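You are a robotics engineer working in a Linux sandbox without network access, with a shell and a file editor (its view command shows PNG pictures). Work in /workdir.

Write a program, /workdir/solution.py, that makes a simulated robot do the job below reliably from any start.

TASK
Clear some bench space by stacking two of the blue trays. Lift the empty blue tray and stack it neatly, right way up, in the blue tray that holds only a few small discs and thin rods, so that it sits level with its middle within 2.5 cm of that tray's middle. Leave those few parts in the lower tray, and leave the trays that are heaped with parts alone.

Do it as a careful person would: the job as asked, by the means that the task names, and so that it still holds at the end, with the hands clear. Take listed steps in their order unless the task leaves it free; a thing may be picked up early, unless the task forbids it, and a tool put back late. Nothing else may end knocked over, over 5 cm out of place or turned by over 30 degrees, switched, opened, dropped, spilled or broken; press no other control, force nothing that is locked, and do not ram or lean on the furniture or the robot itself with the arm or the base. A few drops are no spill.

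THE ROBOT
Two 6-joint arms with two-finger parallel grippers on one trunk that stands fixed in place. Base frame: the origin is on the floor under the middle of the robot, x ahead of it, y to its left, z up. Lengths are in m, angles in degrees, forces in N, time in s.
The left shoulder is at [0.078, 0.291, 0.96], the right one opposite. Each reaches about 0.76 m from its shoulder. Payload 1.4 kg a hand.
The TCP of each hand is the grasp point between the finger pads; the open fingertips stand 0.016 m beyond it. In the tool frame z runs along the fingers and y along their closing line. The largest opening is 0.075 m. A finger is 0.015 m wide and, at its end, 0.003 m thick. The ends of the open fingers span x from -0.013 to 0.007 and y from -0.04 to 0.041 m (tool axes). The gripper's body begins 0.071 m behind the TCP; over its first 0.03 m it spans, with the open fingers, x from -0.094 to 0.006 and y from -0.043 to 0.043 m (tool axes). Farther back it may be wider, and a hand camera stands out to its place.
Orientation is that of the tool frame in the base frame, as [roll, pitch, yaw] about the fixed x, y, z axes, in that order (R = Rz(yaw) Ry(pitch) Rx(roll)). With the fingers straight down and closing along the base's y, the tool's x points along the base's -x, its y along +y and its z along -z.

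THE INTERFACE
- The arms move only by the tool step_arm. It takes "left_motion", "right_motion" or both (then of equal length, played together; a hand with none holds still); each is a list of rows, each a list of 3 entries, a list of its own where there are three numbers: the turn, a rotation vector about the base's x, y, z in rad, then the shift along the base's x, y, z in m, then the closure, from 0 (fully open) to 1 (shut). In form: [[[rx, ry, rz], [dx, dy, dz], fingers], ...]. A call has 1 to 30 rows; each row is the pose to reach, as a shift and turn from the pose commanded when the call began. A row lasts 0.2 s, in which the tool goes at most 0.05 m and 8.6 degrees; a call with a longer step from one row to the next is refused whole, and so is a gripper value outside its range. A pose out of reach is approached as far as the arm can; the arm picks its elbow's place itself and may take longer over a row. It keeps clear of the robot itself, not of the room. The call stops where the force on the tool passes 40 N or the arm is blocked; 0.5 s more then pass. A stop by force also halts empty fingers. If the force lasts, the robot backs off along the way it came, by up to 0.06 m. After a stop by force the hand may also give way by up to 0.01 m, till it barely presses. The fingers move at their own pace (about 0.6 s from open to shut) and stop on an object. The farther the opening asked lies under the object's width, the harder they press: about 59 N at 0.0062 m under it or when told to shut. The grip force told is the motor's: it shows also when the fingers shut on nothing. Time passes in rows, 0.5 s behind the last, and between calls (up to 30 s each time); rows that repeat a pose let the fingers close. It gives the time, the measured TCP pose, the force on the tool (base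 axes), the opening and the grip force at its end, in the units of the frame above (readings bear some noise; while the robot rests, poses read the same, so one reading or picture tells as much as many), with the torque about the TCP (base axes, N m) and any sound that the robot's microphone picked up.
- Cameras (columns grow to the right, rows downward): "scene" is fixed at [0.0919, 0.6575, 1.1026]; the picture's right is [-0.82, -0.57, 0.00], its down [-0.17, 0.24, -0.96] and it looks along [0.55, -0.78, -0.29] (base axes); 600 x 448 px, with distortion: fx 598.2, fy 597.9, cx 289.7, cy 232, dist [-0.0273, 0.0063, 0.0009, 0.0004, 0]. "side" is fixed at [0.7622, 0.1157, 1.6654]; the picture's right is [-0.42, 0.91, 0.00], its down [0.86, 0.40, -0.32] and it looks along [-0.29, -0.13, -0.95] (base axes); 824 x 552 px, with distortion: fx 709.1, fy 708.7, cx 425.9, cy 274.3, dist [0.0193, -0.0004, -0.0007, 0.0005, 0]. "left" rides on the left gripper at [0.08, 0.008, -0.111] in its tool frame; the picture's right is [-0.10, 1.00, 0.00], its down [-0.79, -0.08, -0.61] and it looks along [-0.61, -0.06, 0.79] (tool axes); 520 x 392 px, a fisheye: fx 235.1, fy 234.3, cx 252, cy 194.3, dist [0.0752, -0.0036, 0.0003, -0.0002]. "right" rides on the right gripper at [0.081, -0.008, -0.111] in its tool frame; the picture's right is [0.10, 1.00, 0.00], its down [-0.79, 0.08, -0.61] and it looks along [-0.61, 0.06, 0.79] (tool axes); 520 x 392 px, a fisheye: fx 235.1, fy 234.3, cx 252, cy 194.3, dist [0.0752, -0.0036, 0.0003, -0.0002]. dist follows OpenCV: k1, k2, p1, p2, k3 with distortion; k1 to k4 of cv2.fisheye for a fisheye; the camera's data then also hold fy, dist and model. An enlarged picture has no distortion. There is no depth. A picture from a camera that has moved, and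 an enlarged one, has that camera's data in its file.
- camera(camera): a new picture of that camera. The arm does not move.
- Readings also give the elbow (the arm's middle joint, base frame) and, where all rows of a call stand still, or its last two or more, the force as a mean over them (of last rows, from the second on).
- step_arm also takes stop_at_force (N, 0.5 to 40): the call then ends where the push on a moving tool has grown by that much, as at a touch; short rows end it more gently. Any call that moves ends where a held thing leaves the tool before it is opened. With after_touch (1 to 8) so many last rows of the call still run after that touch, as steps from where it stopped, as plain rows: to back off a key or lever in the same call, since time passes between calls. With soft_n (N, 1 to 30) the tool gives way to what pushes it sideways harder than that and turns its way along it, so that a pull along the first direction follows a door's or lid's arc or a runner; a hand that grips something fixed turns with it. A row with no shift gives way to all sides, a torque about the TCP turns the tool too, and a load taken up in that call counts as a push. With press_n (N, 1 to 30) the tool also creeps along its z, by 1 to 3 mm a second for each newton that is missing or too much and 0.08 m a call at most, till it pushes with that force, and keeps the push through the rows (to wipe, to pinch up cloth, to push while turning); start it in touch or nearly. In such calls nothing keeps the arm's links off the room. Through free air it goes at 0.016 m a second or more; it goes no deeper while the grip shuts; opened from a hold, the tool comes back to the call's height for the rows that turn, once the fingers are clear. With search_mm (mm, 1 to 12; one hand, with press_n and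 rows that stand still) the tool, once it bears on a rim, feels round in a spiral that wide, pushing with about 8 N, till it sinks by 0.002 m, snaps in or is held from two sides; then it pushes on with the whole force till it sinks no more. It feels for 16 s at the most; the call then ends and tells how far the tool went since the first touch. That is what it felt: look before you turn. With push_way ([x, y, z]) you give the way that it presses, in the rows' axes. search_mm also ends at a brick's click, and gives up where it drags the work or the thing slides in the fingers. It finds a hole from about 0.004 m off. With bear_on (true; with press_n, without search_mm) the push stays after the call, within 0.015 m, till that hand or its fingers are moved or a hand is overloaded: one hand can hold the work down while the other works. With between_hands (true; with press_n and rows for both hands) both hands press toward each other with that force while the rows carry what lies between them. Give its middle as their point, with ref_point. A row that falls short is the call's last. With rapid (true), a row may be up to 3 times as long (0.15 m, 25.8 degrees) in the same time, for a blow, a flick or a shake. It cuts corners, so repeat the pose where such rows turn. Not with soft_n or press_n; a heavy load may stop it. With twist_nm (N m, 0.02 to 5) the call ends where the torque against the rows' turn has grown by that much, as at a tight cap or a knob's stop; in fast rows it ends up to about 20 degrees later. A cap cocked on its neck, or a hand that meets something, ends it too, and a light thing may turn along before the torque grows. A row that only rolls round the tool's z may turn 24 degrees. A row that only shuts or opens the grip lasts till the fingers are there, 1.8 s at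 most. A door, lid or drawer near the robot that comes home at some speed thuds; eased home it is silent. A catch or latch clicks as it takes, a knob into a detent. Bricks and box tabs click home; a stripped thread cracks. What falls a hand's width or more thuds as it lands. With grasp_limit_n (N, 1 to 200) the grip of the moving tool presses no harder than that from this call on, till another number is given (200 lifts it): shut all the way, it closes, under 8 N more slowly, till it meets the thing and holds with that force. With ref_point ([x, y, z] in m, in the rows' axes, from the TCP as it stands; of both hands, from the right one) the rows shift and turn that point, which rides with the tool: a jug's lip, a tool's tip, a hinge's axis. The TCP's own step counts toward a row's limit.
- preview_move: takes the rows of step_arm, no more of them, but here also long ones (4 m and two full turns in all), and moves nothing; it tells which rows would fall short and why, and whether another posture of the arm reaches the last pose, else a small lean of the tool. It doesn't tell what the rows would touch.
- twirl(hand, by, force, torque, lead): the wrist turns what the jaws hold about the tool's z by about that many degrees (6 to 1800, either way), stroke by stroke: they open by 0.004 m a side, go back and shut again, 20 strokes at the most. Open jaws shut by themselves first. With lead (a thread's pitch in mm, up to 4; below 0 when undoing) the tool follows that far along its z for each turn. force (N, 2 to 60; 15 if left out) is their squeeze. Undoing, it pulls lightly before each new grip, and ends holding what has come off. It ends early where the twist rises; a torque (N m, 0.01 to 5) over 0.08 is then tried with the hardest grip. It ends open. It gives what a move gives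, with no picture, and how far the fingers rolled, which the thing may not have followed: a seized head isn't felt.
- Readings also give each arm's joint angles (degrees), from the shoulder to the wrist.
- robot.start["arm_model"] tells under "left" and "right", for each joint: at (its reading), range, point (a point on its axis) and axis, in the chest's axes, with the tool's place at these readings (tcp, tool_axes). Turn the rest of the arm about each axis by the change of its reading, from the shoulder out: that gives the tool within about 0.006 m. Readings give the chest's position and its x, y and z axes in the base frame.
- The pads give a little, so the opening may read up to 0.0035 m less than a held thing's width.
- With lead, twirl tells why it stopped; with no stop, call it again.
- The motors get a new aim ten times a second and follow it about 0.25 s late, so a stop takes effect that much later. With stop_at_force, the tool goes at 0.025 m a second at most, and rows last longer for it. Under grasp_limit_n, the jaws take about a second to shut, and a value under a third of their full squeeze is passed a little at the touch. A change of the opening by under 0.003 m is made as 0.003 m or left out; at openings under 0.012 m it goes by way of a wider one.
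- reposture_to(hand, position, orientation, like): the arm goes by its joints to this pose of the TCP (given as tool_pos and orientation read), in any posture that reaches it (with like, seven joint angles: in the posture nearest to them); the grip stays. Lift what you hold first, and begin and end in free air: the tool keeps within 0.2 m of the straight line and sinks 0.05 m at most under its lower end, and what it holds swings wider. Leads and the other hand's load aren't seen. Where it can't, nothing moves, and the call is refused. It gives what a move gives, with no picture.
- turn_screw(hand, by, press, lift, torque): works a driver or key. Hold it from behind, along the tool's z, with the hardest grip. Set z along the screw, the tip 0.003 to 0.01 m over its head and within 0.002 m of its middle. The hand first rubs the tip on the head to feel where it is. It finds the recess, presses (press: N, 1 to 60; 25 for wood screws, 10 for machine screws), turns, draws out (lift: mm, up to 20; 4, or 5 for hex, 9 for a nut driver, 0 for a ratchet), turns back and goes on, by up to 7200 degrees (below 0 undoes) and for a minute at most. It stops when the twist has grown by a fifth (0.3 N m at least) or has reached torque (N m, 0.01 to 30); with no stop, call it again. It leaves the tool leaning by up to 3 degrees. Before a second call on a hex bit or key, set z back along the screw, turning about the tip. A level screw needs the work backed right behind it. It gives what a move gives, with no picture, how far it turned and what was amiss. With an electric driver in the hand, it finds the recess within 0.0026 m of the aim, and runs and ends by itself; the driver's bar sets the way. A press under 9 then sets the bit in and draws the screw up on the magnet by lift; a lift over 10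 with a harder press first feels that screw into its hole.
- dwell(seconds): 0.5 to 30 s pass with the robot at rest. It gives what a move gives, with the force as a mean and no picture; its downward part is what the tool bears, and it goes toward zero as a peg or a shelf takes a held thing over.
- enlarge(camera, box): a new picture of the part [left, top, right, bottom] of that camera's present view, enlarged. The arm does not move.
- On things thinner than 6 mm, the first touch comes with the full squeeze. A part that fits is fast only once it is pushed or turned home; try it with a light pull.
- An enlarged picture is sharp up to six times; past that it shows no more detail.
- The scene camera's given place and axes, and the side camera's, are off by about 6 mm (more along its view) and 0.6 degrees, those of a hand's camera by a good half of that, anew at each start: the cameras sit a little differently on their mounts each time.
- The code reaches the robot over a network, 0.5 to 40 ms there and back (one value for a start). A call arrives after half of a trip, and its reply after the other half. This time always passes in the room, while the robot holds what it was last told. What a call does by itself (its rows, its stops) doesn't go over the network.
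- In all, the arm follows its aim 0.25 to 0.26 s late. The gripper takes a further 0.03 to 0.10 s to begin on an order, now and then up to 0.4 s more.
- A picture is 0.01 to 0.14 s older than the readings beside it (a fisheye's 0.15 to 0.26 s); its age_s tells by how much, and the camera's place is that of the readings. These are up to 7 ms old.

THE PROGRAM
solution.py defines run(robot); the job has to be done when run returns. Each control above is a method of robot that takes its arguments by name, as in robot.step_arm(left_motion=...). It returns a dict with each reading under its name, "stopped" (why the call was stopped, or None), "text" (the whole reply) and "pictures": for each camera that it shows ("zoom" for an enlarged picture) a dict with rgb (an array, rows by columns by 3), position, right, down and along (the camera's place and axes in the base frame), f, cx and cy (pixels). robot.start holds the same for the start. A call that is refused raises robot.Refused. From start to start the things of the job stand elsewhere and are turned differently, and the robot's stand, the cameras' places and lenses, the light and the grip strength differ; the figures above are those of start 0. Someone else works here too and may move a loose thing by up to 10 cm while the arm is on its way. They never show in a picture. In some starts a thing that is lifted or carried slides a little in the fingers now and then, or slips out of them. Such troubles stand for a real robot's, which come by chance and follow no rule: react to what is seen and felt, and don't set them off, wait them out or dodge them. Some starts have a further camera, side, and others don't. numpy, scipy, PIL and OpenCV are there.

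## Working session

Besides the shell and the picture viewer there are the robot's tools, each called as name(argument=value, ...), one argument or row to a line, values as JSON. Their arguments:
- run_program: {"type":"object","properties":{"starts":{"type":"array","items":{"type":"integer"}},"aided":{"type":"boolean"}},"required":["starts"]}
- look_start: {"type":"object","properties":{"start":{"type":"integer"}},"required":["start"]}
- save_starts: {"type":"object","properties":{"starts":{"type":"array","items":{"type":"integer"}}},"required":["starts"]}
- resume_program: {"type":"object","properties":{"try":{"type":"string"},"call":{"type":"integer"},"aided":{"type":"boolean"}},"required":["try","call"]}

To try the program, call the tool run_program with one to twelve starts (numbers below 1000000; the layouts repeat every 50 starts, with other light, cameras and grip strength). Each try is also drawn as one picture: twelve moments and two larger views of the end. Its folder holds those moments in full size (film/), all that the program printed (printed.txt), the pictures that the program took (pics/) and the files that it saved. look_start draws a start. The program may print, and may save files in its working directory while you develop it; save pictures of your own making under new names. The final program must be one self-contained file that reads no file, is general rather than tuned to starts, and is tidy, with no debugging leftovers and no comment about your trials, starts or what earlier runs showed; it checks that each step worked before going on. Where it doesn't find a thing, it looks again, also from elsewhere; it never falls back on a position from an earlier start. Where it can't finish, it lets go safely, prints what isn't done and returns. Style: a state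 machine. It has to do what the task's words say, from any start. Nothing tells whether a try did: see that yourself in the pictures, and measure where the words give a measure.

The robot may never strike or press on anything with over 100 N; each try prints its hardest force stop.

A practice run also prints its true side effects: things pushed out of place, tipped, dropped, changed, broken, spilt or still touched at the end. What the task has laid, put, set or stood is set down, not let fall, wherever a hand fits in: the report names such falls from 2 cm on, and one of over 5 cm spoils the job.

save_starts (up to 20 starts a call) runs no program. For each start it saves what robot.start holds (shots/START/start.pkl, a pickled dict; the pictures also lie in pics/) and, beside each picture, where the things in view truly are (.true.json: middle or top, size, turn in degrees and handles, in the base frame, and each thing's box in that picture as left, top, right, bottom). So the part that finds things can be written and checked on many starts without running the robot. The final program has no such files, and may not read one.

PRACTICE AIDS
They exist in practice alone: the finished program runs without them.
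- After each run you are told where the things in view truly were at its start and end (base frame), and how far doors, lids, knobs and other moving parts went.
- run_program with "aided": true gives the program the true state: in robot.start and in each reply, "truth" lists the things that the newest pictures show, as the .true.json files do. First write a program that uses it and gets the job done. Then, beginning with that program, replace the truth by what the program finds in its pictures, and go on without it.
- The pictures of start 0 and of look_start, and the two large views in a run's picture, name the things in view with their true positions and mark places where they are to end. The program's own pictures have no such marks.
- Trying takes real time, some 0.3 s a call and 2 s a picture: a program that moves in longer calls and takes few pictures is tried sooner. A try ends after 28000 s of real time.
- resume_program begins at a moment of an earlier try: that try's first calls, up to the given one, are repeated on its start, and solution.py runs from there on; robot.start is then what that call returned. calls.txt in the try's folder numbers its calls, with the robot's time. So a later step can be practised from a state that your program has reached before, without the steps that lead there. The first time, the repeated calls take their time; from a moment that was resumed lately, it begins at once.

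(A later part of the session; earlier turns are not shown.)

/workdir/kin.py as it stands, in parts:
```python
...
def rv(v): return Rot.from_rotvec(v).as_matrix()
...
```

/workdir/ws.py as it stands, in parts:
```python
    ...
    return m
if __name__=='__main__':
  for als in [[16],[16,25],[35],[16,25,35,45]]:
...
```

```bash
cd /workdir; sed -e "s/'size': \[0.215, 0.285, 0.036\], //; s/'name': 'spare tray', //" runs/004_start2/printed.txt | cut -c1-170; echo; grep -v move runs/004_start17/printed.txt | sed -e "s/'size': \[0.215, 0.285, 0.036\], //; s/'name': 'spare tray', //"; ls runs/004_start2/pics | grep png | tr '\n' ' '
```

```text
TRIAL 16 0.016 {'centre': [0.58, -0.102, 0.768], 'yaw': 135.0, 'tilt': 0, 'foot_top_z': [0.75, 0.786]}
  move left err [0.3945 0.6632 2.8391] [-0.3  0.  -0.2] F [-8.7, 9.1, -0.5] [-0.05, -0.03, -0.1] w 0.038 0.1 None 3.0
  move left err [ 0.5945 -0.4368  2.2391] [-0.1 -0.3  0.2] F [-7.1, 6.4, -0.7] [-0.05, 0.0, -0.04] w 0.038 0.0 None 4.1
  move left err [-3.5693 -0.3743 -1.1356] [0.4 0.1 0.4] F [-6.0, 3.5, 0.8] [0.04, 0.02, 0.03] w 0.038 0.1 None 5.8
  move left err [ 3.0307 -2.4743  1.0644] [-0.2 -0.4 -0.3] F [1.9, -2.8, 0.9] [0.05, 0.01, 0.03] w 0.038 0.1 None 6.7
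  move left err [ 8.2 -2.6  3.3] [-1.9 -1.2  1.5] F [-2.0, 1.7, 0.3] [-0.32, -0.22, 0.16] w 0.0096 57.8 None 8.2
closed {'centre': [0.587, -0.107, 0.77], 'yaw': 132.0, 'tilt': 1, 'foot_top_z': [0.75, 0.79]}
  move left err [-10.8   8.4 -22.8] [ 2.6  3.  -1. ] F [1.4, 0.3, -2.1] [-0.05, -0.02, 0.04] w 0.0088 57.4 None 10.3
lifted {'centre': [0.571, -0.096, 0.787], 'yaw': 131.0, 'tilt': 12, 'foot_top_z': [0.746, 0.828]}
later {'centre': [0.571, -0.095, 0.787], 'yaw': 131.0, 'tilt': 13, 'foot_top_z': [0.746, 0.829]}
  move left err [ 2.4 -2.5 21.2] [-0.6 -1.1 -0.7] F [-1.8, 1.1, 2.6] [-0.08, -0.06, -0.04] w 0.0088 58.1 None 17.6
  move left err [-0.5  0.6 -1.7] [-0.   0.1  0.1] F [-0.7, 0.8, 1.2] [-0.04, 0.01, -0.01] w 0.023 0.2 None 19.1
  move left err [  1.5945   0.2632 -12.0609] [0.3 0.  0.1] F [9.0, -8.0, -0.1] [0.03, 0.05, 0.0] w 0.0229 0.1 None 20.6
TRIAL 25 0.016 {'centre': [0.585, -0.108, 0.768], 'yaw': 131.0, 'tilt': 0, 'foot_top_z': [0.75, 0.786]}
  move left err [-3.2709 -2.8405  0.2246] [0.3 0.3 0.2] F [3.4, -4.1, 0.1] [0.02, 0.02, 0.04] w 0.038 0.0 None 21.7
  move left err [0.0291 1.0595 0.2246] [ 0.3  0.2 -0.1] F [3.7, -3.3, -0.7] [0.03, 0.02, 0.08] w 0.038 0.0 None 22.6
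  move left err [-0.2284 -0.5262  9.7959] [-0.4 -0.7  0. ] F [-4.5, 3.2, 1.4] [0.04, 0.05, 0.04] w 0.038 0.1 None 24.2
  move left err [ 1.4716 -1.3262  0.9959] [-0.5 -0.6 -0.3] F [-6.3, 2.5, 1.0] [0.02, -0.04, 0.0] w 0.038 0.0 None 25.1
  move left err [ 2.1 -1.   0.9] [-0.3 -0.4  0.3] F [-4.9, 2.9, 1.8] [-0.06, -0.25, 0.09] w 0.009 58.1 None 26.6
closed {'centre': [0.58, -0.113, 0.769], 'yaw': 126.0, 'tilt': 0, 'foot_top_z': [0.75, 0.787]}
  move left err [-12.    9.  -27.5] [ 2.6  3.7 -0.2] F [-0.1, -0.5, -3.5] [0.03, 0.04, 0.02] w 0.0088 58.2 None 28.5
lifted {'centre': [0.566, -0.103, 0.788], 'yaw': 126.0, 'tilt': 7, 'foot_top_z': [0.756, 0.821]}
later {'centre': [0.566, -0.103, 0.789], 'yaw': 126.0, 'tilt': 7, 'foot_top_z': [0.755, 0.822]}
  move left err [ 4.2 -2.  19.4] [-0.8 -1.4 -0.2] F [-4.3, 2.6, 0.8] [0.08, 0.13, -0.02] w 0.0088 57.9 None 35.6
  move left err [ 1.7 -1.4  0.6] [-0.4 -0.6 -0.1] F [0.8, 0.0, 0.1] [0.06, 0.05, 0.05] w 0.0229 0.6 None 37.1
  move left err [ 7.2291 -0.7405 -5.0754] [-0.7 -0.6  0.1] F [4.0, -2.4, -0.7] [0.03, -0.05, -0.06] w 0.0229 0.0 None 38.6
TRIAL 35 0.016 {'centre': [0.585, -0.117, 0.768], 'yaw': 126.0, 'tilt': 0, 'foot_top_z': [0.75, 0.786]}
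  move left err [-5.118  -2.5879 -0.5343] [0.1 0.5 0.3] F [0.3, -1.0, -0.2] [-0.01, -0.04, 0.02] w 0.038 0.0 None 39.7
  move left err [-2.118   1.8121 -0.4343] [ 0.3  0.4 -0. ] F [-2.3, 0.8, -1.5] [-0.02, -0.01, 0.05] w 0.038 0.1 None 40.6
  move left err [ 1.83   -0.9833 11.0277] [-0.5 -0.7  0.1] F [-4.6, 1.8, 1.6] [0.03, 0.03, 0.06] w 0.038 0.0 None 42.1
  move left err [ 1.53   -0.8833  1.7277] [-0.3 -0.6  0.1] F [-7.6, 4.1, 2.3] [0.01, -0.06, 0.08] w 0.038 0.1 None 43.0
  move left err [ 2.6 -1.9  2.7] [-0.8 -0.4  0.3] F [-2.8, 2.0, 0.5] [-0.03, 0.07, 0.11] w 0.0087 58.0 None 44.6
closed {'centre': [0.581, -0.123, 0.771], 'yaw': 121.0, 'tilt': 1, 'foot_top_z': [0.75, 0.792]}
  move left err [-12.4   9.5 -31.2] [ 2.9  3.5 -0.8] F [-0.1, -0.1, -4.1] [0.06, 0.07, 0.04] w 0.0086 57.6 None 46.5
lifted {'centre': [0.565, -0.113, 0.792], 'yaw': 120.0, 'tilt': 3, 'foot_top_z': [0.767, 0.817]}
later {'centre': [0.566, -0.113, 0.792], 'yaw': 120.0, 'tilt': 4, 'foot_top_z': [0.767, 0.817]}
  move left err [ 3.  -1.3 16.3] [ 0.1 -1.2 -0.3] F [-0.4, 1.5, 1.2] [0.13, 0.1, -0.03] w 0.0086 57.8 None 53.5
  move left err [ 2.4 -1.1  2. ] [-0.4 -0.7  0.1] F [0.9, -0.4, 0.6] [0.1, 0.09, -0.07] w 0.0227 0.5 None 55.0
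  move left err [ 7.182  -3.5879 -1.0343] [-1.2 -1.1  0.4] F [3.9, -2.6, -2.1] [0.01, -0.03, -0.03] w 0.0226 0.1 None 56.6
TRIAL 35 0.022 {'centre': [0.581, -0.128, 0.768], 'yaw': 118.0, 'tilt': 0, 'foot_top_z': [0.75, 0.786]}
  move left err [-1.4013 -3.5498 12.4806] [-1.  -0.9  0.2] F [-4.6, 1.0, 0.1] [-0.03, -0.02, 0.04] w 0.0376 0.1 None 57.7
  move left err [-2.7013  0.5502 -3.6194] [ 0.4  0.6 -0.3] F [-3.2, 1.5, 0.5] [-0.02, -0.01, 0.07] w 0.0376 0.1 None 58.6
  move left err [2.4674 0.6338 4.9426] [-0.1 -0.1 -0.2] F [-3.9, 1.8, 2.4] [0.01, 0.03, -0.04] w 0.0376 0.1 None 60.1
  move left err [ 1.7674 -0.1662  4.0426] [-0.2 -0.2 -0.2] F [0.8, -0.2, 5.0] [0.19, 0.1, 0.04] w 0.0376 0.1 None 61.0
  move left err [ 1.3 -1.6  1. ] [-0.4 -0.1  0.7] F [0.5, 1.1, 2.0] [0.09, 0.32, -0.01] w 0.0087 58.0 None 62.6
closed {'centre': [0.578, -0.132, 0.771], 'yaw': 115.0, 'tilt': 1, 'foot_top_z': [0.75, 0.792]}
  move left err [-14.   10.9 -38.6] [ 3.   3.9 -0.1] F [-0.2, 0.6, -4.3] [0.05, 0.04, 0.01] w 0.0086 58.2 None 64.5
lifted {'centre': [0.562, -0.12, 0.784], 'yaw': 115.0, 'tilt': 3, 'foot_top_z': [0.757, 0.81]}
later {'centre': [0.563, -0.12, 0.786], 'yaw': 114.0, 'tilt': 3, 'foot_top_z': [0.76, 0.812]}
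  move left err [ 6.7 -1.8 20.7] [-0.6 -2.   0. ] F [-0.8, -0.3, 1.2] [0.13, 0.07, -0.01] w 0.0088 58.5 None 71.3
  move left err [-0.2 -0.4  0.1] [-0.1  0.1  0.1] F [-0.9, 1.3, 0.4] [0.1, 0.09, -0.02] w 0.023 0.1 None 72.8
  move left err [ 2.9987 -3.3498 -5.2194] [-0.8 -0.3 -0. ] F [-0.2, -0.6, -1.3] [-0.01, 0.0, 0.11] w 0.0229 0.0 None 74.4
TRIAL 25 0.022 {'centre': [0.584, -0.136, 0.768], 'yaw': 116.0, 'tilt': 0, 'foot_top_z': [0.75, 0.786]}
  move left err [ 1.1556 -0.0676 11.3624] [-1.1 -0.5  0.2] F [-1.4, 2.0, 1.0] [-0.01, 0.0, -0.05] w 0.038 0.0 None 75.5
  move left err [0.0556 0.0324 1.7624] [-0.1 -0.1 -0.1] F [-0.6, 0.9, 0.6] [-0.03, 0.05, 0.01] w 0.038 0.0 None 76.4
  move left err [-0.9232 -0.5953  2.0337] [-0.  -0.  -0.2] F [-5.2, 4.3, 1.9] [-0.04, 0.07, 0.02] w 0.038 0.0 None 78.1
  move left err [ 0.1768 -0.8953  1.2337] [ 0.2 -0.2 -0.1] F [-7.3, 4.4, 2.4] [-0.01, 0.02, -0.01] w 0.038 0.2 None 79.0
  move left err [ 3.6 -2.8  2.1] [-1.1 -0.5  0.6] F [-6.2, 3.8, 1.6] [-0.23, -0.02, 0.03] w 0.0088 58.6 None 80.6
closed {'centre': [0.581, -0.14, 0.769], 'yaw': 113.0, 'tilt': 1, 'foot_top_z': [0.749, 0.79]}
  move left err [-10.2   8.4 -31.5] [ 2.8  3.1 -0.3] F [1.4, -1.1, -2.6] [0.01, -0.03, 0.03] w 0.0086 58.0 None 82.5
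lifted {'centre': [0.569, -0.129, 0.782], 'yaw': 112.0, 'tilt': 8, 'foot_top_z': [0.747, 0.817]}
later {'centre': [0.569, -0.129, 0.783], 'yaw': 112.0, 'tilt': 9, 'foot_top_z': [0.747, 0.818]}
  move left err [ 3.2 -2.4 19.3] [-0.7 -1.4 -0.6] F [0.2, -0.3, 0.6] [-0.02, 0.13, -0.04] w 0.0085 57.9 None 89.5
  move left err [ 0.2 -0.1  0. ] [-0.1  0.1  0.3] F [0.8, -0.4, 1.0] [0.04, 0.07, -0.05] w 0.0225 0.2 None 91.0
  move left err [ 3.4556 -2.2676 -5.6376] [-0.5 -0.6  0.2] F [10.0, -6.0, -2.0] [-0.01, -0.03, 0.0] w 0.0225 0.0 None 92.6
TRIAL 45 0.016 {'centre': [0.581, -0.14, 0.768], 'yaw': 112.0, 'tilt': 0, 'foot_top_z': [0.75, 0.786]}
  move left err [-2.9224 -1.5853 -1.3831] [ 0.8  0.4 -0.3] F [3.1, -3.3, -1.5] [0.06, 0.0, 0.02] w 0.0374 0.1 None 94.1
  move left err [-0.5224  0.0147  0.2169] [ 0.1 -0.4  0.1] F [2.9, -2.1, -1.8] [0.03, 0.02, 0.04] w 0.0374 0.1 None 95.0
  move left err [ 2.5859  4.4308 10.1675] [-0.8 -0.7 -0. ] F [-3.8, 3.6, 0.8] [0.05, 0.03, -0.05] w 0.0374 0.1 None 96.5
  move left err [ 0.3859 -1.8692  2.3675] [-0.4 -0.3 -0.2] F [-5.5, 3.6, 2.3] [-0.01, -0.03, -0.03] w 0.0374 0.1 None 97.4
  move left err [ 1.3 -1.6  1.2] [ 0.1 -0.5  0.3] F [-2.1, 1.3, 1.2] [0.09, -0.02, -0.04] w 0.0088 57.7 None 99.0
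closed {'centre': [0.571, -0.146, 0.796], 'yaw': 105.0, 'tilt': 17, 'foot_top_z': [0.745, 0.848]}
  move left err [-12.1   8.  -32.2] [2.6 3.7 0.1] F [-0.6, 1.3, -3.6] [0.03, -0.01, -0.08] w 0.0087 57.8 None 101.1
lifted {'centre': [0.558, -0.138, 0.811], 'yaw': 106.0, 'tilt': 11, 'foot_top_z': [0.762, 0.86]}
later {'centre': [0.558, -0.139, 0.812], 'yaw': 106.0, 'tilt': 11, 'foot_top_z': [0.763, 0.86]}
  move left err [ 5.2 -1.7 17.4] [-0.4 -0.8  0.3] F [-0.5, 0.7, 0.9] [0.19, 0.05, -0.03] w 0.0087 58.4 None 108.1
  move left err [ 1.3 -1.3  2.5] [-0.5 -0.6 -0.4] F [-2.2, 0.2, 0.8] [0.13, 0.04, 0.03] w 0.0227 0.6 None 109.4
  move left err [ 2.7776 -6.0853 -0.7831] [-1.2 -0.7  0.2] F [4.4, -2.8, -1.7] [0.02, 0.0, 0.02] w 0.0227 0.1 None 110.9

TRIAL 16 0.016 {'centre': [0.578, -0.074, 0.768], 'yaw': 135.0, 'tilt': 0, 'foot_top_z': [0.75, 0.786]}
closed {'centre': [0.581, -0.075, 0.769], 'yaw': 136.0, 'tilt': 0, 'foot_top_z': [0.75, 0.787]}
lifted {'centre': [0.567, -0.065, 0.788], 'yaw': 136.0, 'tilt': 8, 'foot_top_z': [0.754, 0.823]}
later {'centre': [0.568, -0.065, 0.791], 'yaw': 136.0, 'tilt': 8, 'foot_top_z': [0.757, 0.825]}
TRIAL 25 0.016 {'centre': [0.585, -0.075, 0.768], 'yaw': 137.0, 'tilt': 0, 'foot_top_z': [0.75, 0.786]}
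closed {'centre': [0.587, -0.075, 0.769], 'yaw': 138.0, 'tilt': 0, 'foot_top_z': [0.75, 0.787]}
lifted {'centre': [0.576, -0.065, 0.791], 'yaw': 138.0, 'tilt': 5, 'foot_top_z': [0.761, 0.822]}
later {'centre': [0.576, -0.065, 0.792], 'yaw': 138.0, 'tilt': 6, 'foot_top_z': [0.761, 0.822]}
TRIAL 35 0.016 {'centre': [0.595, -0.076, 0.768], 'yaw': 138.0, 'tilt': 0, 'foot_top_z': [0.75, 0.786]}
closed {'centre': [0.595, -0.076, 0.768], 'yaw': 139.0, 'tilt': 0, 'foot_top_z': [0.75, 0.787]}
lifted {'centre': [0.583, -0.068, 0.795], 'yaw': 139.0, 'tilt': 4, 'foot_top_z': [0.768, 0.822]}
later {'centre': [0.583, -0.068, 0.795], 'yaw': 139.0, 'tilt': 4, 'foot_top_z': [0.768, 0.823]}
TRIAL 35 0.022 {'centre': [0.601, -0.077, 0.768], 'yaw': 139.0, 'tilt': 0, 'foot_top_z': [0.75, 0.786]}
closed {'centre': [0.604, -0.076, 0.774], 'yaw': 141.0, 'tilt': 4, 'foot_top_z': [0.749, 0.799]}
lifted {'centre': [0.592, -0.065, 0.795], 'yaw': 141.0, 'tilt': 0, 'foot_top_z': [0.776, 0.815]}
later {'centre': [0.593, -0.065, 0.796], 'yaw': 141.0, 'tilt': 1, 'foot_top_z': [0.776, 0.815]}
TRIAL 25 0.022 {'centre': [0.611, -0.075, 0.768], 'yaw': 141.0, 'tilt': 0, 'foot_top_z': [0.75, 0.786]}
closed {'centre': [0.613, -0.075, 0.768], 'yaw': 142.0, 'tilt': 0, 'foot_top_z': [0.75, 0.787]}
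lifted {'centre': [0.6, -0.066, 0.791], 'yaw': 143.0, 'tilt': 6, 'foot_top_z': [0.76, 0.822]}
later {'centre': [0.601, -0.066, 0.791], 'yaw': 143.0, 'tilt': 6, 'foot_top_z': [0.76, 0.822]}
TRIAL 45 0.016 {'centre': [0.616, -0.075, 0.768], 'yaw': 143.0, 'tilt': 0, 'foot_top_z': [0.75, 0.786]}
closed {'centre': [0.627, -0.047, 0.79], 'yaw': 146.0, 'tilt': 14, 'foot_top_z': [0.746, 0.835]}
lifted {'centre': [0.62, -0.042, 0.816], 'yaw': 146.0, 'tilt': 8, 'foot_top_z': [0.783, 0.849]}
later {'centre': [0.621, -0.042, 0.816], 'yaw': 146.0, 'tilt': 8, 'foot_top_z': [0.784, 0.849]}
000_left.png 000_right.png 000_scene.png 000_side.png 003_left.png 007_left.png 009_left.png 011_left.png 012_scene.png 015_side.png 019_side.png 023_left.png 026_left.png 028_left.png 031_left.png 032_scene.png 035_side.png 039_side.png 043_left.png 046_left.png 048_left.png 051_left.png 052_scene.png 055_side.png 059_side.png 063_left.png 066_left.png 068_left.png 071_left.png 072_scene.png 075_side.png 079_side.png 083_left.png 086_left.png 089_left.png 091_left.png 092_scene.png 095_side.png 099_side.png 103_left.png 106_left.png 108_left.png 111_left.png 112_scene.png 115_side.png 119_side.png 
```

View /workdir/runs/004_start2/film.png

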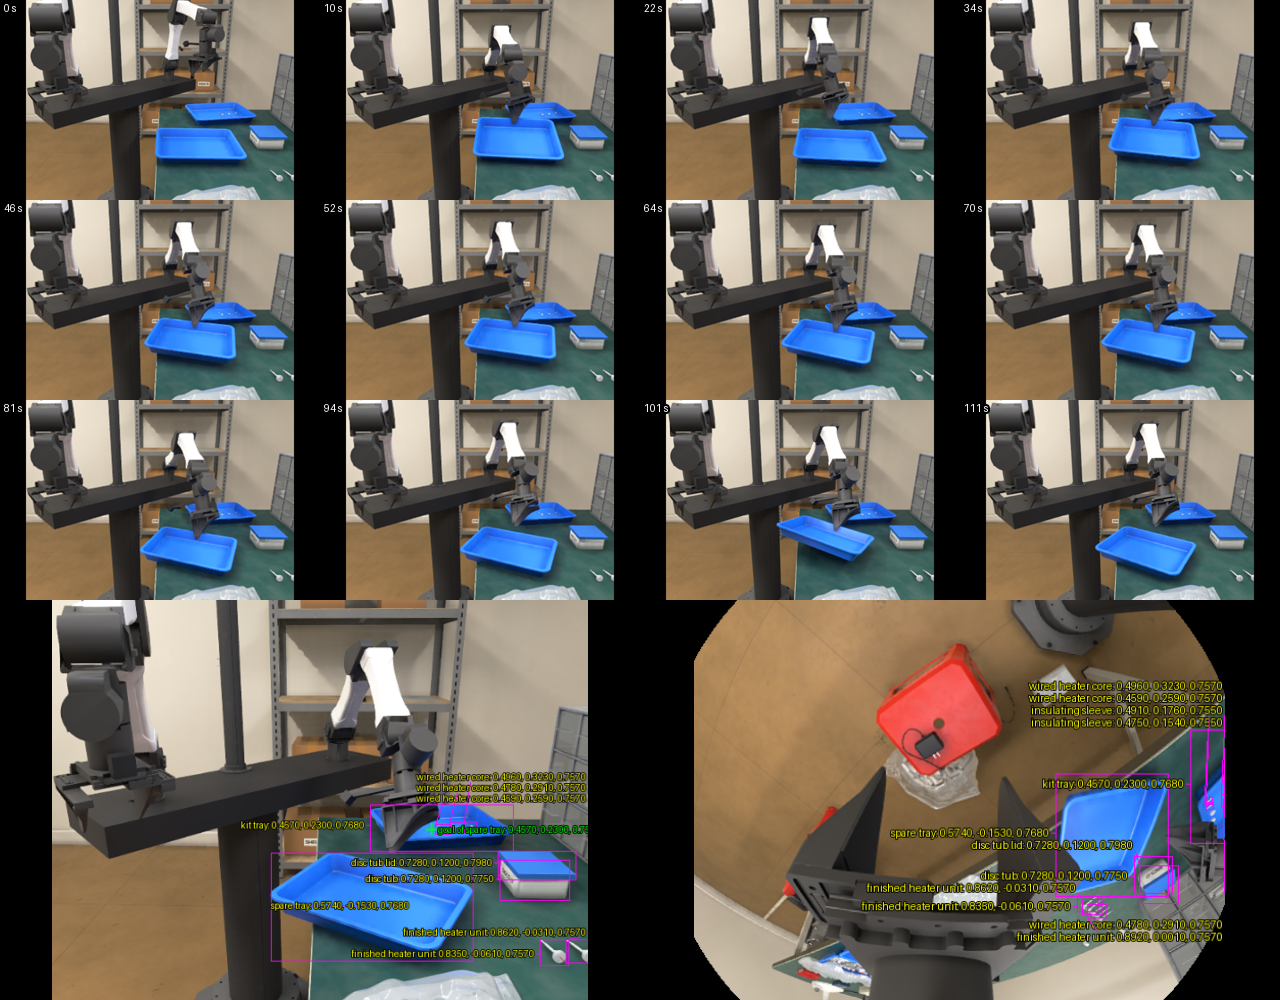

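```bash
cd /workdir; cat > mont.py <<'E'
import sys,cv2,numpy as np
def mont(files,out,cols=3,w=600,h=450):
    ims=[]
    for f in files:
        im=cv2.imread(f) if isinstance(f,str) else f
        s=min(w/im.shape[1],h/im.shape[0]); im=cv2.resize(im,None,fx=s,fy=s,interpolation=cv2.INTER_AREA if s<1 else cv2.INTER_CUBIC)
        c=np.zeros((h,w,3),np.uint8); c[:im.shape[0],:im.shape[1]]=im[:h,:w]
        if isinstance(f,str): cv2.putText(c,f.split('/')[-1][:-4],(5,20),0,0.6,(0,0,255),2)
        ims.append(c)
    while len(ims)%cols: ims.append(ims[0]*0)
    cv2.imwrite(out,np.vstack([np.hstack(ims[i:i+cols]) for i in range(0,len(ims),cols)]))
if __name__=='__main__': mont(sys.argv[1:],'pics/m.png')
E
cd runs/004_start2/pics; cd /workdir; python3 mont.py runs/004_start2/pics/{043_left,046_left,048_left,051_left,052_scene,055_side}.png
```

```text
(no output)
```

View /workdir/pics/m.png

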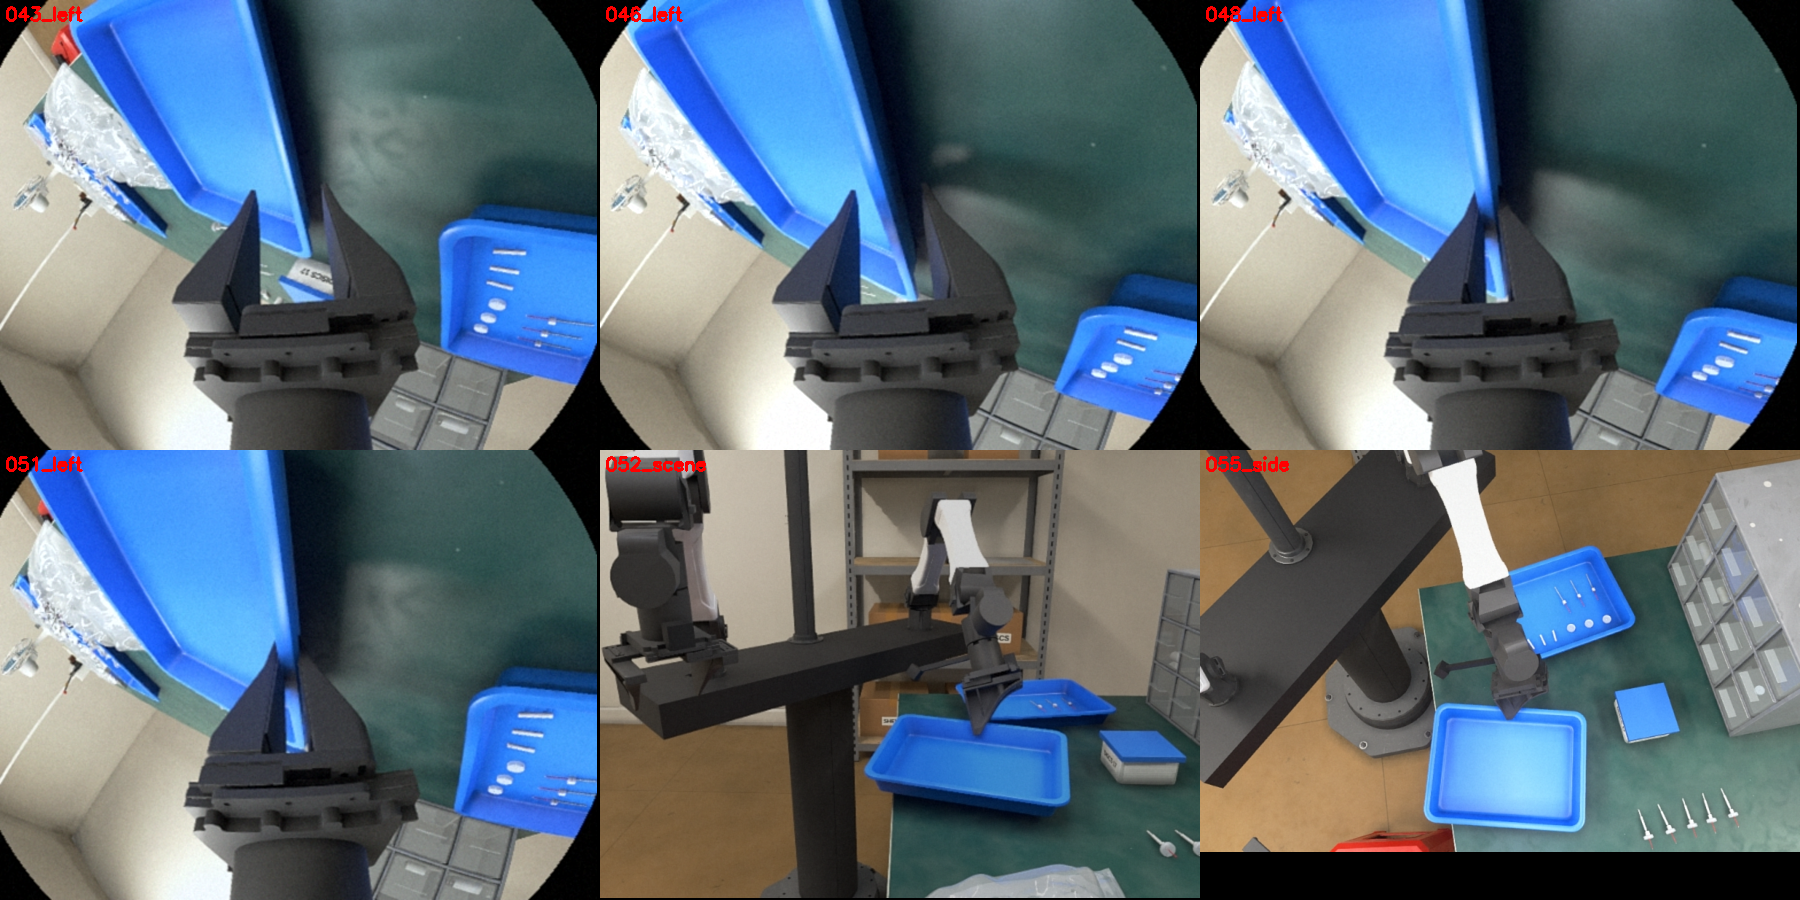

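```bash
cd /workdir; cat > shape.py <<'E'
# measure the tray's shape constants from the enlarged pictures
import cv2, json, numpy as np
from scipy.optimize import least_squares
from kin import rv
def ring(a,b,r,z,n=30):
    P=[]
    for k,(sx,sy) in enumerate([(1,1),(-1,1),(-1,-1),(1,-1)]):
        t=np.radians(np.linspace(0,90,n)+90*k)
        P.append(np.c_[sx*(a-r)+r*np.cos(t),sy*(b-r)+r*np.sin(t),z+0*t])
    return np.vstack(P)
def proj(c,X):
    R=np.array([c['right'],c['down'],c['along']]); Y=(X-np.array(c['position']))@R.T
    return np.c_[c['f']*Y[:,0]/Y[:,2]+c['cx'],c['f']*Y[:,1]/Y[:,2]+c['cy']]
out=[]
for name,guess in [('004',None),('001',None)]:
    c=json.load(open(f'runs/003_start0/pics/{name}_zoom.json')); im=cv2.imread(f'runs/003_start0/pics/{name}_zoom.png')
    if name=='004':
        f=im.astype(float); m=((f[...,0]-f[...,1]>15)&(f[...,0]>130)&(f[...,0]-f[...,2]>60)).astype(np.uint8)
        cs=max(cv2.findContours(m,cv2.RETR_EXTERNAL,cv2.CHAIN_APPROX_NONE)[0],key=cv2.contourArea)[:,0].astype(float)
        R=np.array([c['right'],c['down'],c['along']])
        d=np.c_[(cs[:,0]-c['cx'])/c['f'],(cs[:,1]-c['cy'])/c['f'],np.ones(len(cs))]@R
        X=np.array(c['position'])+d*((0.785-c['position'][2])/d[:,2])[:,None]
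        def res(v):
            q=np.abs((X-[v[0],v[1],0])@rv([0,0,v[2]]))[:,:2]-[v[3]-v[5],v[4]-v[5]]
            return np.linalg.norm(np.maximum(q,0),axis=1)+np.minimum(q.max(1),0)-v[5]
        s=least_squares(res,[.627,-.125,2.356,.1075,.1425,.02]); print(s.x, np.std(s.fun))
        v=s.x; T=lambda P:P@rv([0,0,v[2]]).T+[v[0],v[1],0.786]
        # rectified picture, 0.25 mm/px
        gx,gy=np.meshgrid(np.arange(-.125,.125,.00025),np.arange(-.16,.16,.00025))
        uv=proj(c,T(np.c_[gx.ravel(),gy.ravel(),0*gx.ravel()])).astype(np.float32).reshape(*gx.shape,2)
        rect=cv2.remap(im,uv[...,0],uv[...,1],cv2.INTER_CUBIC)
        for a,b,r,z,col in [(.1075,.1425,.022,0,(0,0,255)),(.0985,.1335,.014,0,(0,255,255)),(.088,.123,.01,-.034,(255,255,255))]:
            P=T(ring(a,b,r,z)); C=np.array(c['position']); P=C+(P-C)*((0.786-C[2])/(P[:,2]-C[2]))[:,None]
            Q=(P-[v[0],v[1],.786])@rv([0,0,v[2]])
            cv2.polylines(rect,[np.int32((Q[:,:2]+[.125,.16])/.00025)],True,col,1)
        cv2.imwrite('pics/rect.png',rect)
E
python3 shape.py
```

```text
[ 0.63049435 -0.12334168  2.35407884  0.10796949  0.14277273  0.02398707] 0.00025631639185943675
```

View /workdir/pics/rect.png

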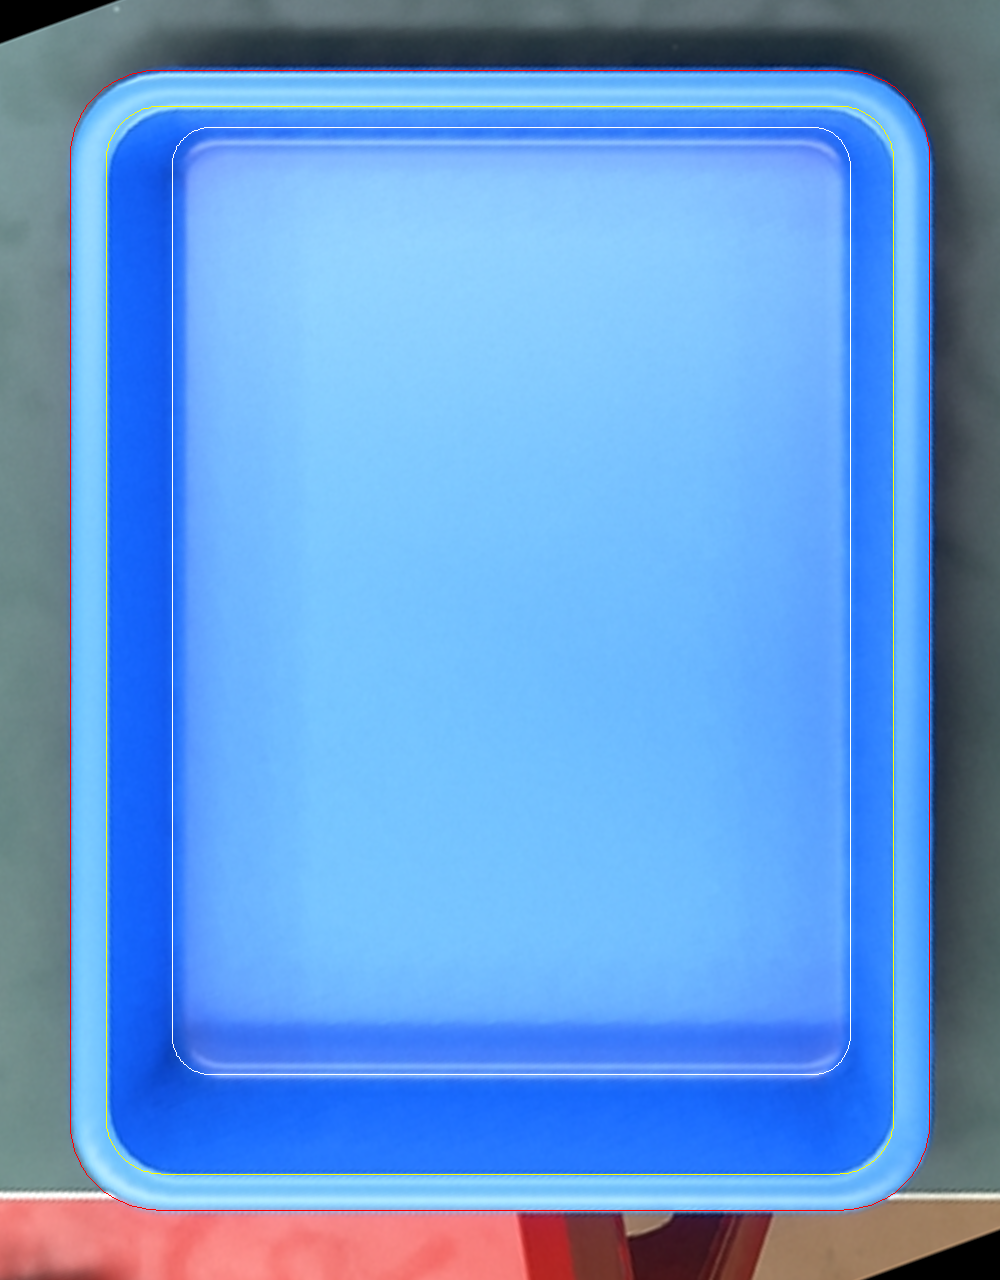

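```bash
cd /workdir; mkdir -p src; cat > src/a_geom.py <<'E'
"""Stack the empty blue tray in the blue tray that holds a few small parts.

The trays are found by fitting the outline of their rim to the pictures of all cameras at once.
One hand pinches a wall of the empty tray, with the fingers leaning under its flange, while the
other hand serves as a further camera. A state machine (class Job) checks every step and repeats
it, or an earlier one, when a tray has moved or slipped.

Poses are 4 x 4 matrices in the base frame. A tray's frame lies in the middle of its rim, with x
across, y along and z up.
"""
import itertools
from dataclasses import dataclass

import cv2
import numpy as np
from scipy.spatial import ConvexHull
from scipy.spatial.transform import Rotation

BENCH_Z = 0.75
TRAY_HALF = np.array([0.1075, 0.1425])
TRAY_HEIGHT = 0.036
TRAY_CORNER = 0.024
TRAY_FLANGE = 0.009
TRAY_LIP = 0.004
TRAY_FOOT_INSET = 0.020
RIM_Z = BENCH_Z + TRAY_HEIGHT

HANDS = ("left", "right")
FULL_OPENING = 0.075
FINGERTIP = 0.016
UP = np.array([0.0, 0.0, 1.0])


# ---------------------------------------------------------------------------------- geometry

def rot(vector):
    return Rotation.from_rotvec(vector).as_matrix()


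def rotvec(matrix):
    return Rotation.from_matrix(matrix).as_rotvec()


def pose(axes=None, origin=(0.0, 0.0, 0.0)):
    frame = np.eye(4)
    if axes is not None:
        frame[:3, :3] = axes
    frame[:3, 3] = origin
    return frame


def inverse(frame):
    return pose(frame[:3, :3].T, -frame[:3, :3].T @ frame[:3, 3])


def place(frame, points):
    return points @ frame[:3, :3].T + frame[:3, 3]


def unit(vectors):
    return vectors / np.maximum(np.linalg.norm(vectors, axis=-1, keepdims=True), 1e-9)


def gap(start, end):
    """Shift and turn (base axes) that lead from one pose to another."""
    return np.r_[end[:3, 3] - start[:3, 3], rotvec(end[:3, :3] @ start[:3, :3].T)]


def nudged(frame, step):
    return pose(rot(step[3:]) @ frame[:3, :3], frame[:3, 3] + step[:3])


def shifted(frame, shift):
    return pose(frame[:3, :3], frame[:3, 3] + shift)


def sizes(step):
    """Length (m) and angle (degrees) of a shift and turn."""
    return np.linalg.norm(step[:3]), np.degrees(np.linalg.norm(step[3:]))


def yaw_of(frame):
    return np.arctan2(frame[1, 0] - frame[0, 1], frame[0, 0] + frame[1, 1])


def tilt_of(frame):
    return np.degrees(np.arccos(np.clip(frame[2, 2], -1, 1)))


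def level_pose(x, y, yaw, z=RIM_Z):
    return pose(rot(UP * yaw), (x, y, z))


def half_turned(frame):
    return frame @ pose(rot(UP * np.pi))


def twin(frame, like):
    """Of a tray's two equal poses, the one that is turned most like another pose."""
    return frame if frame[:3, 0] @ like[:3, 0] >= 0 else half_turned(frame)


def box_corners(xs, ys, zs):
    return np.array(list(itertools.product(xs, ys, zs)), float)


class Solid:
    """A convex body that can hide points from a camera."""

    def __init__(self, corners):
        self.corners = corners
        self.planes = np.unique(ConvexHull(corners).equations.round(5), axis=0)

    def hides(self, frame, eye, points, margin=0.0):
        back = inverse(frame)
        eye, points = place(back, eye), place(back, points)
        outside = self.planes[:, :3] @ eye + self.planes[:, 3] - margin
        rate = (points - eye) @ self.planes[:, :3].T
        crossing = -outside / np.where(np.abs(rate) < 1e-9, 1e-9, rate)
        enter = np.where(rate < 0, crossing, 0.0).max(axis=1)
        leave = np.where(rate >= 0, crossing, 1.0).min(axis=1)
        return np.maximum(enter, 0.0) < np.minimum(leave, 1.0)


def tray_outline(spacing):
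    """Points round the rim's outer edge and their outward normals."""
    points, normals = [], []
    core = TRAY_HALF - TRAY_CORNER
    centres = [core * signs for signs in ((1, 1), (-1, 1), (-1, -1), (1, -1))]
    for k, centre in enumerate(centres):
        count = max(2, round(TRAY_CORNER * np.pi / 2 / spacing))
        for angle in (k + (np.arange(count) + 0.5) / count) * np.pi / 2:
            normals.append(np.array([np.cos(angle), np.sin(angle)]))
            points.append(centre + TRAY_CORNER * normals[-1])
        side = centres[(k + 1) % 4] - centre
        count = max(1, round(np.linalg.norm(side) / spacing))
        for share in (np.arange(count) + 0.5) / count:
            normals.append(unit(np.array([side[1], -side[0]])))
            points.append(centre + share * side + TRAY_CORNER * normals[-1])
    zeros = np.zeros((len(points), 1))
    return np.hstack([points, zeros]), np.hstack([normals, zeros])


def tray_solid(*rings):
    """The hull of some rings of the tray, each given by its inset and its depth under the rim."""
    points, normals = tray_outline(0.02)
    return Solid(np.vstack([points - inset * normals - depth * UP for inset, depth in rings]))


RIM_POINTS, RIM_NORMALS = tray_outline(0.007)
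TRAY_BRIM = tray_solid((0.0, 0.0), (0.0, TRAY_LIP))
TRAY_BODY = tray_solid((TRAY_FLANGE - 0.002, 0.0), (TRAY_FOOT_INSET, TRAY_HEIGHT))

FINGER = Solid(np.vstack([box_corners((-0.013, 0.007), (0.0, 0.004), [FINGERTIP]),
                          box_corners((-0.094, 0.007), (0.0, 0.006), [-0.071]),
                          box_corners((-0.045, 0.007), (0.0, 0.030), [-0.058, -0.071])]))
PALM = Solid(box_corners((-0.094, 0.006), (-0.052, 0.052), (-0.105, -0.066)))
WRIST = Solid(box_corners((-0.080, -0.008), (-0.036, 0.036), (-0.20, -0.10)))
CAMERA_STALK = Solid(box_corners((0.0, 0.125), (-0.015, 0.015), (-0.16, -0.125)))
LINK = Solid(box_corners((-0.04, 0.04), (-0.04, 0.04), (0.0, 1.0)))
E
cat > src/b_vision.py <<'E'


# ------------------------------------------------------------------------------------ vision

def spread(shift, turn_degrees):
    """Standard deviations of a pose, from those of its shift and its turn."""
    return np.r_[np.ones(3) * shift, np.radians(np.ones(3) * turn_degrees)]


FIXED_CAMERA_SPREAD = spread(0.005, 0.5)
HAND_CAMERA_SPREAD = spread(0.005, 3.5)
ON_BENCH_SPREAD = spread((0.1, 0.1, 0.001), (0.1, 0.1, 30))
LOOSE_SPREAD = spread(0.05, 15)
KNOWN_SPREAD = spread(0.0005, 0.1)


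class Guess:
    """A pose that a fit may change: its present value and what was expected of it."""

    def __init__(self, expected, deviation, start=None):
        self.expected = expected
        self.deviation = deviation
        self.pose = expected if start is None else start


class View:
    """One picture. Its camera rides on a mount whose true pose is a Guess."""

    def __init__(self, name, picture, mount_reading, mount, blockers):
        self.name = name
        self.picture = picture
        self.mount = mount
        self.blockers = blockers
        self.mount_reading = mount_reading
        axes = np.column_stack([picture["right"], picture["down"], picture["along"]])
        self.reading = pose(Rotation.from_matrix(axes).as_matrix(), picture["position"])
        self.rgb = cv2.GaussianBlur(picture["rgb"].astype(np.float32), (0, 0), 0.7)
        red, green, blue = cv2.split(self.rgb)
        self.blue = np.clip(np.minimum(blue, 4.0 * blue - 1.4 * red - 2.8 * green), 0, None)
        strong = self.blue[(self.blue > 70) & (blue > 1.6 * red)]
        self.blue /= np.percentile(strong, 70) if strong.size > 200 else 220.0

    @property
    def pose(self):
        return self.mount.pose @ inverse(self.mount_reading) @ self.reading

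    def project(self, points, camera=None):
        """Pixels of points in the base frame, and which of them lie in the picture."""
        lens = self.picture
        local = place(inverse(self.pose if camera is None else camera), points)
        radial = np.maximum(np.hypot(local[:, 0], local[:, 1]), 1e-9)
        angle = np.arctan2(radial, local[:, 2])
        dist = np.r_[lens.get("dist", []), np.zeros(5)]
        if lens.get("model") == "fisheye":
            bent = angle * np.polyval(np.r_[dist[3::-1], 1.0], angle ** 2)
            flat = local[:, :2] * (bent / radial)[:, None]
            seen = angle < 1.05
        else:
            seen = angle < 0.9
            x, y = (local[:, :2] / np.where(seen, local[:, 2], 1.0)[:, None]).T
            r2 = x * x + y * y
            scale = 1 + r2 * (dist[0] + r2 * (dist[1] + r2 * dist[4]))
            flat = np.c_[x * scale + 2 * dist[2] * x * y + dist[3] * (r2 + 2 * x * x),
                         y * scale + 2 * dist[3] * x * y + dist[2] * (r2 + 2 * y * y)]
        pixels = flat * (lens["f"], lens.get("fy", lens["f"])) + (lens["cx"], lens["cy"])
        height, width = self.blue.shape
        return pixels, seen & (pixels > 3).all(axis=1) & (pixels < (width - 4, height - 4)).all(axis=1)

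    def hidden(self, points):
        """Which points an arm hides. The camera's own hand is taken where the camera is."""
        hidden = np.zeros(len(points), bool)
        eye, own_error = self.pose[:3, 3], self.mount.pose @ inverse(self.mount_reading)
        for hand, solid, frame in self.blockers:
            if hand != self.name:
                hidden |= solid.hides(frame, eye, points, 0.008 if solid is not LINK else 0.0)
            elif solid not in (CAMERA_STALK, LINK):
                hidden |= solid.hides(own_error @ frame, eye, points, 0.002)
        return hidden

    @staticmethod
    def sample(image, pixels):
        pixels = pixels.astype(np.float32)
        return cv2.remap(image, pixels[..., 0], pixels[..., 1], cv2.INTER_LINEAR,
                         borderMode=cv2.BORDER_REPLICATE)


def visible_rim(view, tray, others):
    """The points of a tray's rim (in its own frame) whose edge should show in a view."""
    eye = view.pose[:3, 3]
    sight = unit(place(inverse(tray), eye) - RIM_POINTS)
    facing = (sight * RIM_NORMALS).sum(axis=1)
    local = RIM_POINTS - np.outer(np.where(facing > 0, 0.6, 0.15) * TRAY_LIP, UP)
    points = place(tray, local)
    keep = view.project(points)[1] & ~view.hidden(points) & (sight[:, 2] > 0.05)
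    over_own_wall = facing > 0.9 * sight[:, 2]
    beyond = eye + 3 * (points - eye)
    for other in others:
        above = place(inverse(other), points)[:, 2] > -0.002
        overlap = TRAY_BRIM.hides(other, eye, beyond, 0.003)
        keep &= ~overlap | (above & over_own_wall)
        keep &= above | ~TRAY_BODY.hides(other, eye, points, 0.003)
    return local[keep], RIM_NORMALS[keep]


@dataclass
class Edges:
    """Where the edges of a rim were found in a view, as lines through pixels."""
    local: np.ndarray
    pixels: np.ndarray
    normals: np.ndarray
    noise: np.ndarray
    offsets: np.ndarray
    expected: int


def find_edges(view, tray, local, outward, reach):
    """Search across the rim's outline, up to reach (m) each way, for the end of its bright blue."""
    if not len(local):
        return Edges(local, np.zeros((0, 2)), np.zeros((0, 2)), np.zeros(0), np.zeros(0), 0)
    points = place(tray, local)
    pixels = view.project(points)[0]
    along = unit(view.project(place(tray, local + 0.001 * np.cross(UP, outward)))[0] - pixels)
    normals = np.c_[along[:, 1], -along[:, 0]]
    step_out = view.project(place(tray, local + 0.001 * outward))[0] - pixels
    normals *= np.where((normals * step_out).sum(axis=1) < 0, -1, 1)[:, None]
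    scale = view.picture["f"] / np.linalg.norm(points - view.pose[:3, 3], axis=1)
    pitch = np.maximum(0.5, 0.0004 * scale)
    window = np.maximum(reach * scale / pitch, 6)
    ticks = np.arange(-int(window.max()) - 8, int(window.max()) + 9)
    line = pixels[:, None] + (pitch[:, None] * ticks)[..., None] * normals[:, None]
    profile = sum(view.sample(view.blue, line + side * along[:, None]) for side in (-2, 0, 2)) / 3
    profile = cv2.GaussianBlur(profile, (13, 1), 1.6)
    inner, outer = np.roll(profile, 3, axis=1), np.roll(profile, -3, axis=1)
    drop = inner - outer
    peak = (drop >= np.roll(drop, 1, axis=1)) & (drop > np.roll(drop, -1, axis=1))
    usable = peak & (np.abs(ticks) <= window[:, None]) & (drop > 0.16) & (np.roll(profile, 6, axis=1) > 0.55)
    merit = np.where(usable, drop * (1 - 0.6 * (ticks / window[:, None]) ** 2), 0)
    best, rows = merit.argmax(axis=1), np.arange(len(local))
    found = merit[rows, best] > 0
    before, at, after = (drop[rows, (best + k) % len(ticks)] for k in (-1, 0, 1))
    offsets = pitch * (ticks[best] + 0.5 * (before - after) / np.minimum(before - 2 * at + after, -1e-6))
    noise = np.hypot(0.5, 0.0006 * scale)
    return Edges(local[found], (pixels + offsets[:, None] * normals)[found], normals[found],
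                 noise[found], offsets[found], len(local))


def fit(views, trays, reaches=(0.02, 0.014, 0.009, 0.006, 0.004, 0.003), fixed_trays=()):
    """Move the trays and the cameras' mounts (Guesses) till the rims lie on the pictures' edges."""
    guesses = list(trays) + [view.mount for view in views]
    weights = np.concatenate([guess.deviation for guess in guesses]) ** -2.0
    for reach in reaches:
        matches = []
        for v, view in enumerate(views):
            for t, tray in enumerate(trays):
                others = [other.pose for other in trays if other is not tray] + list(fixed_trays)
                edges = find_edges(view, tray.pose, *visible_rim(view, tray.pose, others), reach)
                if len(edges.local):
                    matches.append((t, len(trays) + v, view, edges))
        for _ in range(3):
            normal = np.diag(weights)
            pull = weights * np.concatenate([gap(guess.pose, guess.expected) for guess in guesses])
            for t, v, view, edges in matches:
                points, camera = place(guesses[t].pose, edges.local), view.pose
                pixels = view.project(points, camera)[0]
                miss = ((edges.pixels - pixels) * edges.normals).sum(axis=1) / edges.noise
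                slope = np.column_stack([
                    ((view.project(points + 1e-4 * axis, camera)[0] - pixels) * edges.normals).sum(axis=1)
                    for axis in np.eye(3)]) / (1e-4 * edges.noise[:, None])
                jacobian = np.zeros((len(points), len(weights)))
                for index, sign in ((t, 1), (v, -1)):
                    arm = points - guesses[index].pose[:3, 3]
                    jacobian[:, 6 * index:6 * index + 6] = sign * np.c_[slope, np.cross(arm, slope)]
                trust = 0.15 / (1 + (miss / max(1.5, 350 * reach)) ** 2) ** 2
                normal += jacobian.T @ (trust[:, None] * jacobian)
                pull += jacobian.T @ (trust * miss)
            for guess, step in zip(guesses, np.linalg.solve(normal, pull).reshape(-1, 6)):
                guess.pose = nudged(guess.pose, step)


def support(view, tray, others=()):
    """How many of a rim's points lie on an edge in a view, and how many should."""
    edges = find_edges(view, tray, *visible_rim(view, tray, others), 0.003)
    return int((np.abs(edges.offsets) < 2.5 * edges.noise).sum()), edges.expected
E
cat > devlib.py <<'E'
import pickle, json, glob, numpy as np, cv2, sys, time, types, os
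np.set_printoptions(precision=3,suppress=True,linewidth=200)
def build():
    src=''.join(open(f).read() for f in sorted(glob.glob('/workdir/src/*.py')))
    open('/workdir/core.py','w').write(src)
build()
import core
from core import *
def truth(i):
    T={}
    for f in glob.glob(f'/workdir/shots/{i}/pics/*.true.json'):
        for t in json.load(open(f))['things']: T[t['name']]=t
    return [level_pose(*T[n]['centre'][:2],np.radians(T[n]['yaw'])) for n in ('spare tray','kit tray')]
def start(i): return pickle.load(open(f'/workdir/shots/{i}/start.pkl','rb'))
def draw(view,trays,scale=1.0):
    im=cv2.resize(view.picture['rgb'][...,::-1].copy(),None,fx=scale,fy=scale,interpolation=cv2.INTER_CUBIC)
    for k,t in enumerate(trays):
        others=[o for j,o in enumerate(trays) if j!=k]
        px,ok=view.project(place(t,RIM_POINTS))
        for p in px[ok]: cv2.circle(im,tuple(np.int32((p+.5)*scale)),0,(255,255,255),-1)
        loc,out=visible_rim(view,t,others)
        if not len(loc): continue
        e=find_edges(view,t,loc,out,0.003)
        for p in view.project(place(t,loc))[0]: cv2.circle(im,tuple(np.int32((p+.5)*scale)),1,(0,0,255),-1)
        good=np.abs(e.offsets)<2.5*e.noise
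        if good.any():
            for p in view.project(place(t,e.local[good]))[0]: cv2.circle(im,tuple(np.int32((p+.5)*scale)),1,[(0,255,255),(0,255,0),(255,0,255)][k%3],-1)
    return im
def fmt(g): return np.r_[g[:3]*1000,np.degrees(g[3:])].round(1)
E
cat > t1.py <<'E'
from devlib import *
from mont import mont
ims=[]
for i in [0,15,12,7,16,27]:
    s=start(i)
    for n in ['scene','side','left']:
        v=View(n,s['pictures'][n],np.eye(4),Guess(np.eye(4),HAND_CAMERA_SPREAD),[])
        ims.append(cv2.cvtColor(np.uint8(np.clip(v.blue*220,0,255)),cv2.COLOR_GRAY2BGR))
mont(ims,'pics/m.png',cols=6,w=330,h=250)
E
python3 t1.py
```

```text
(no output)
```

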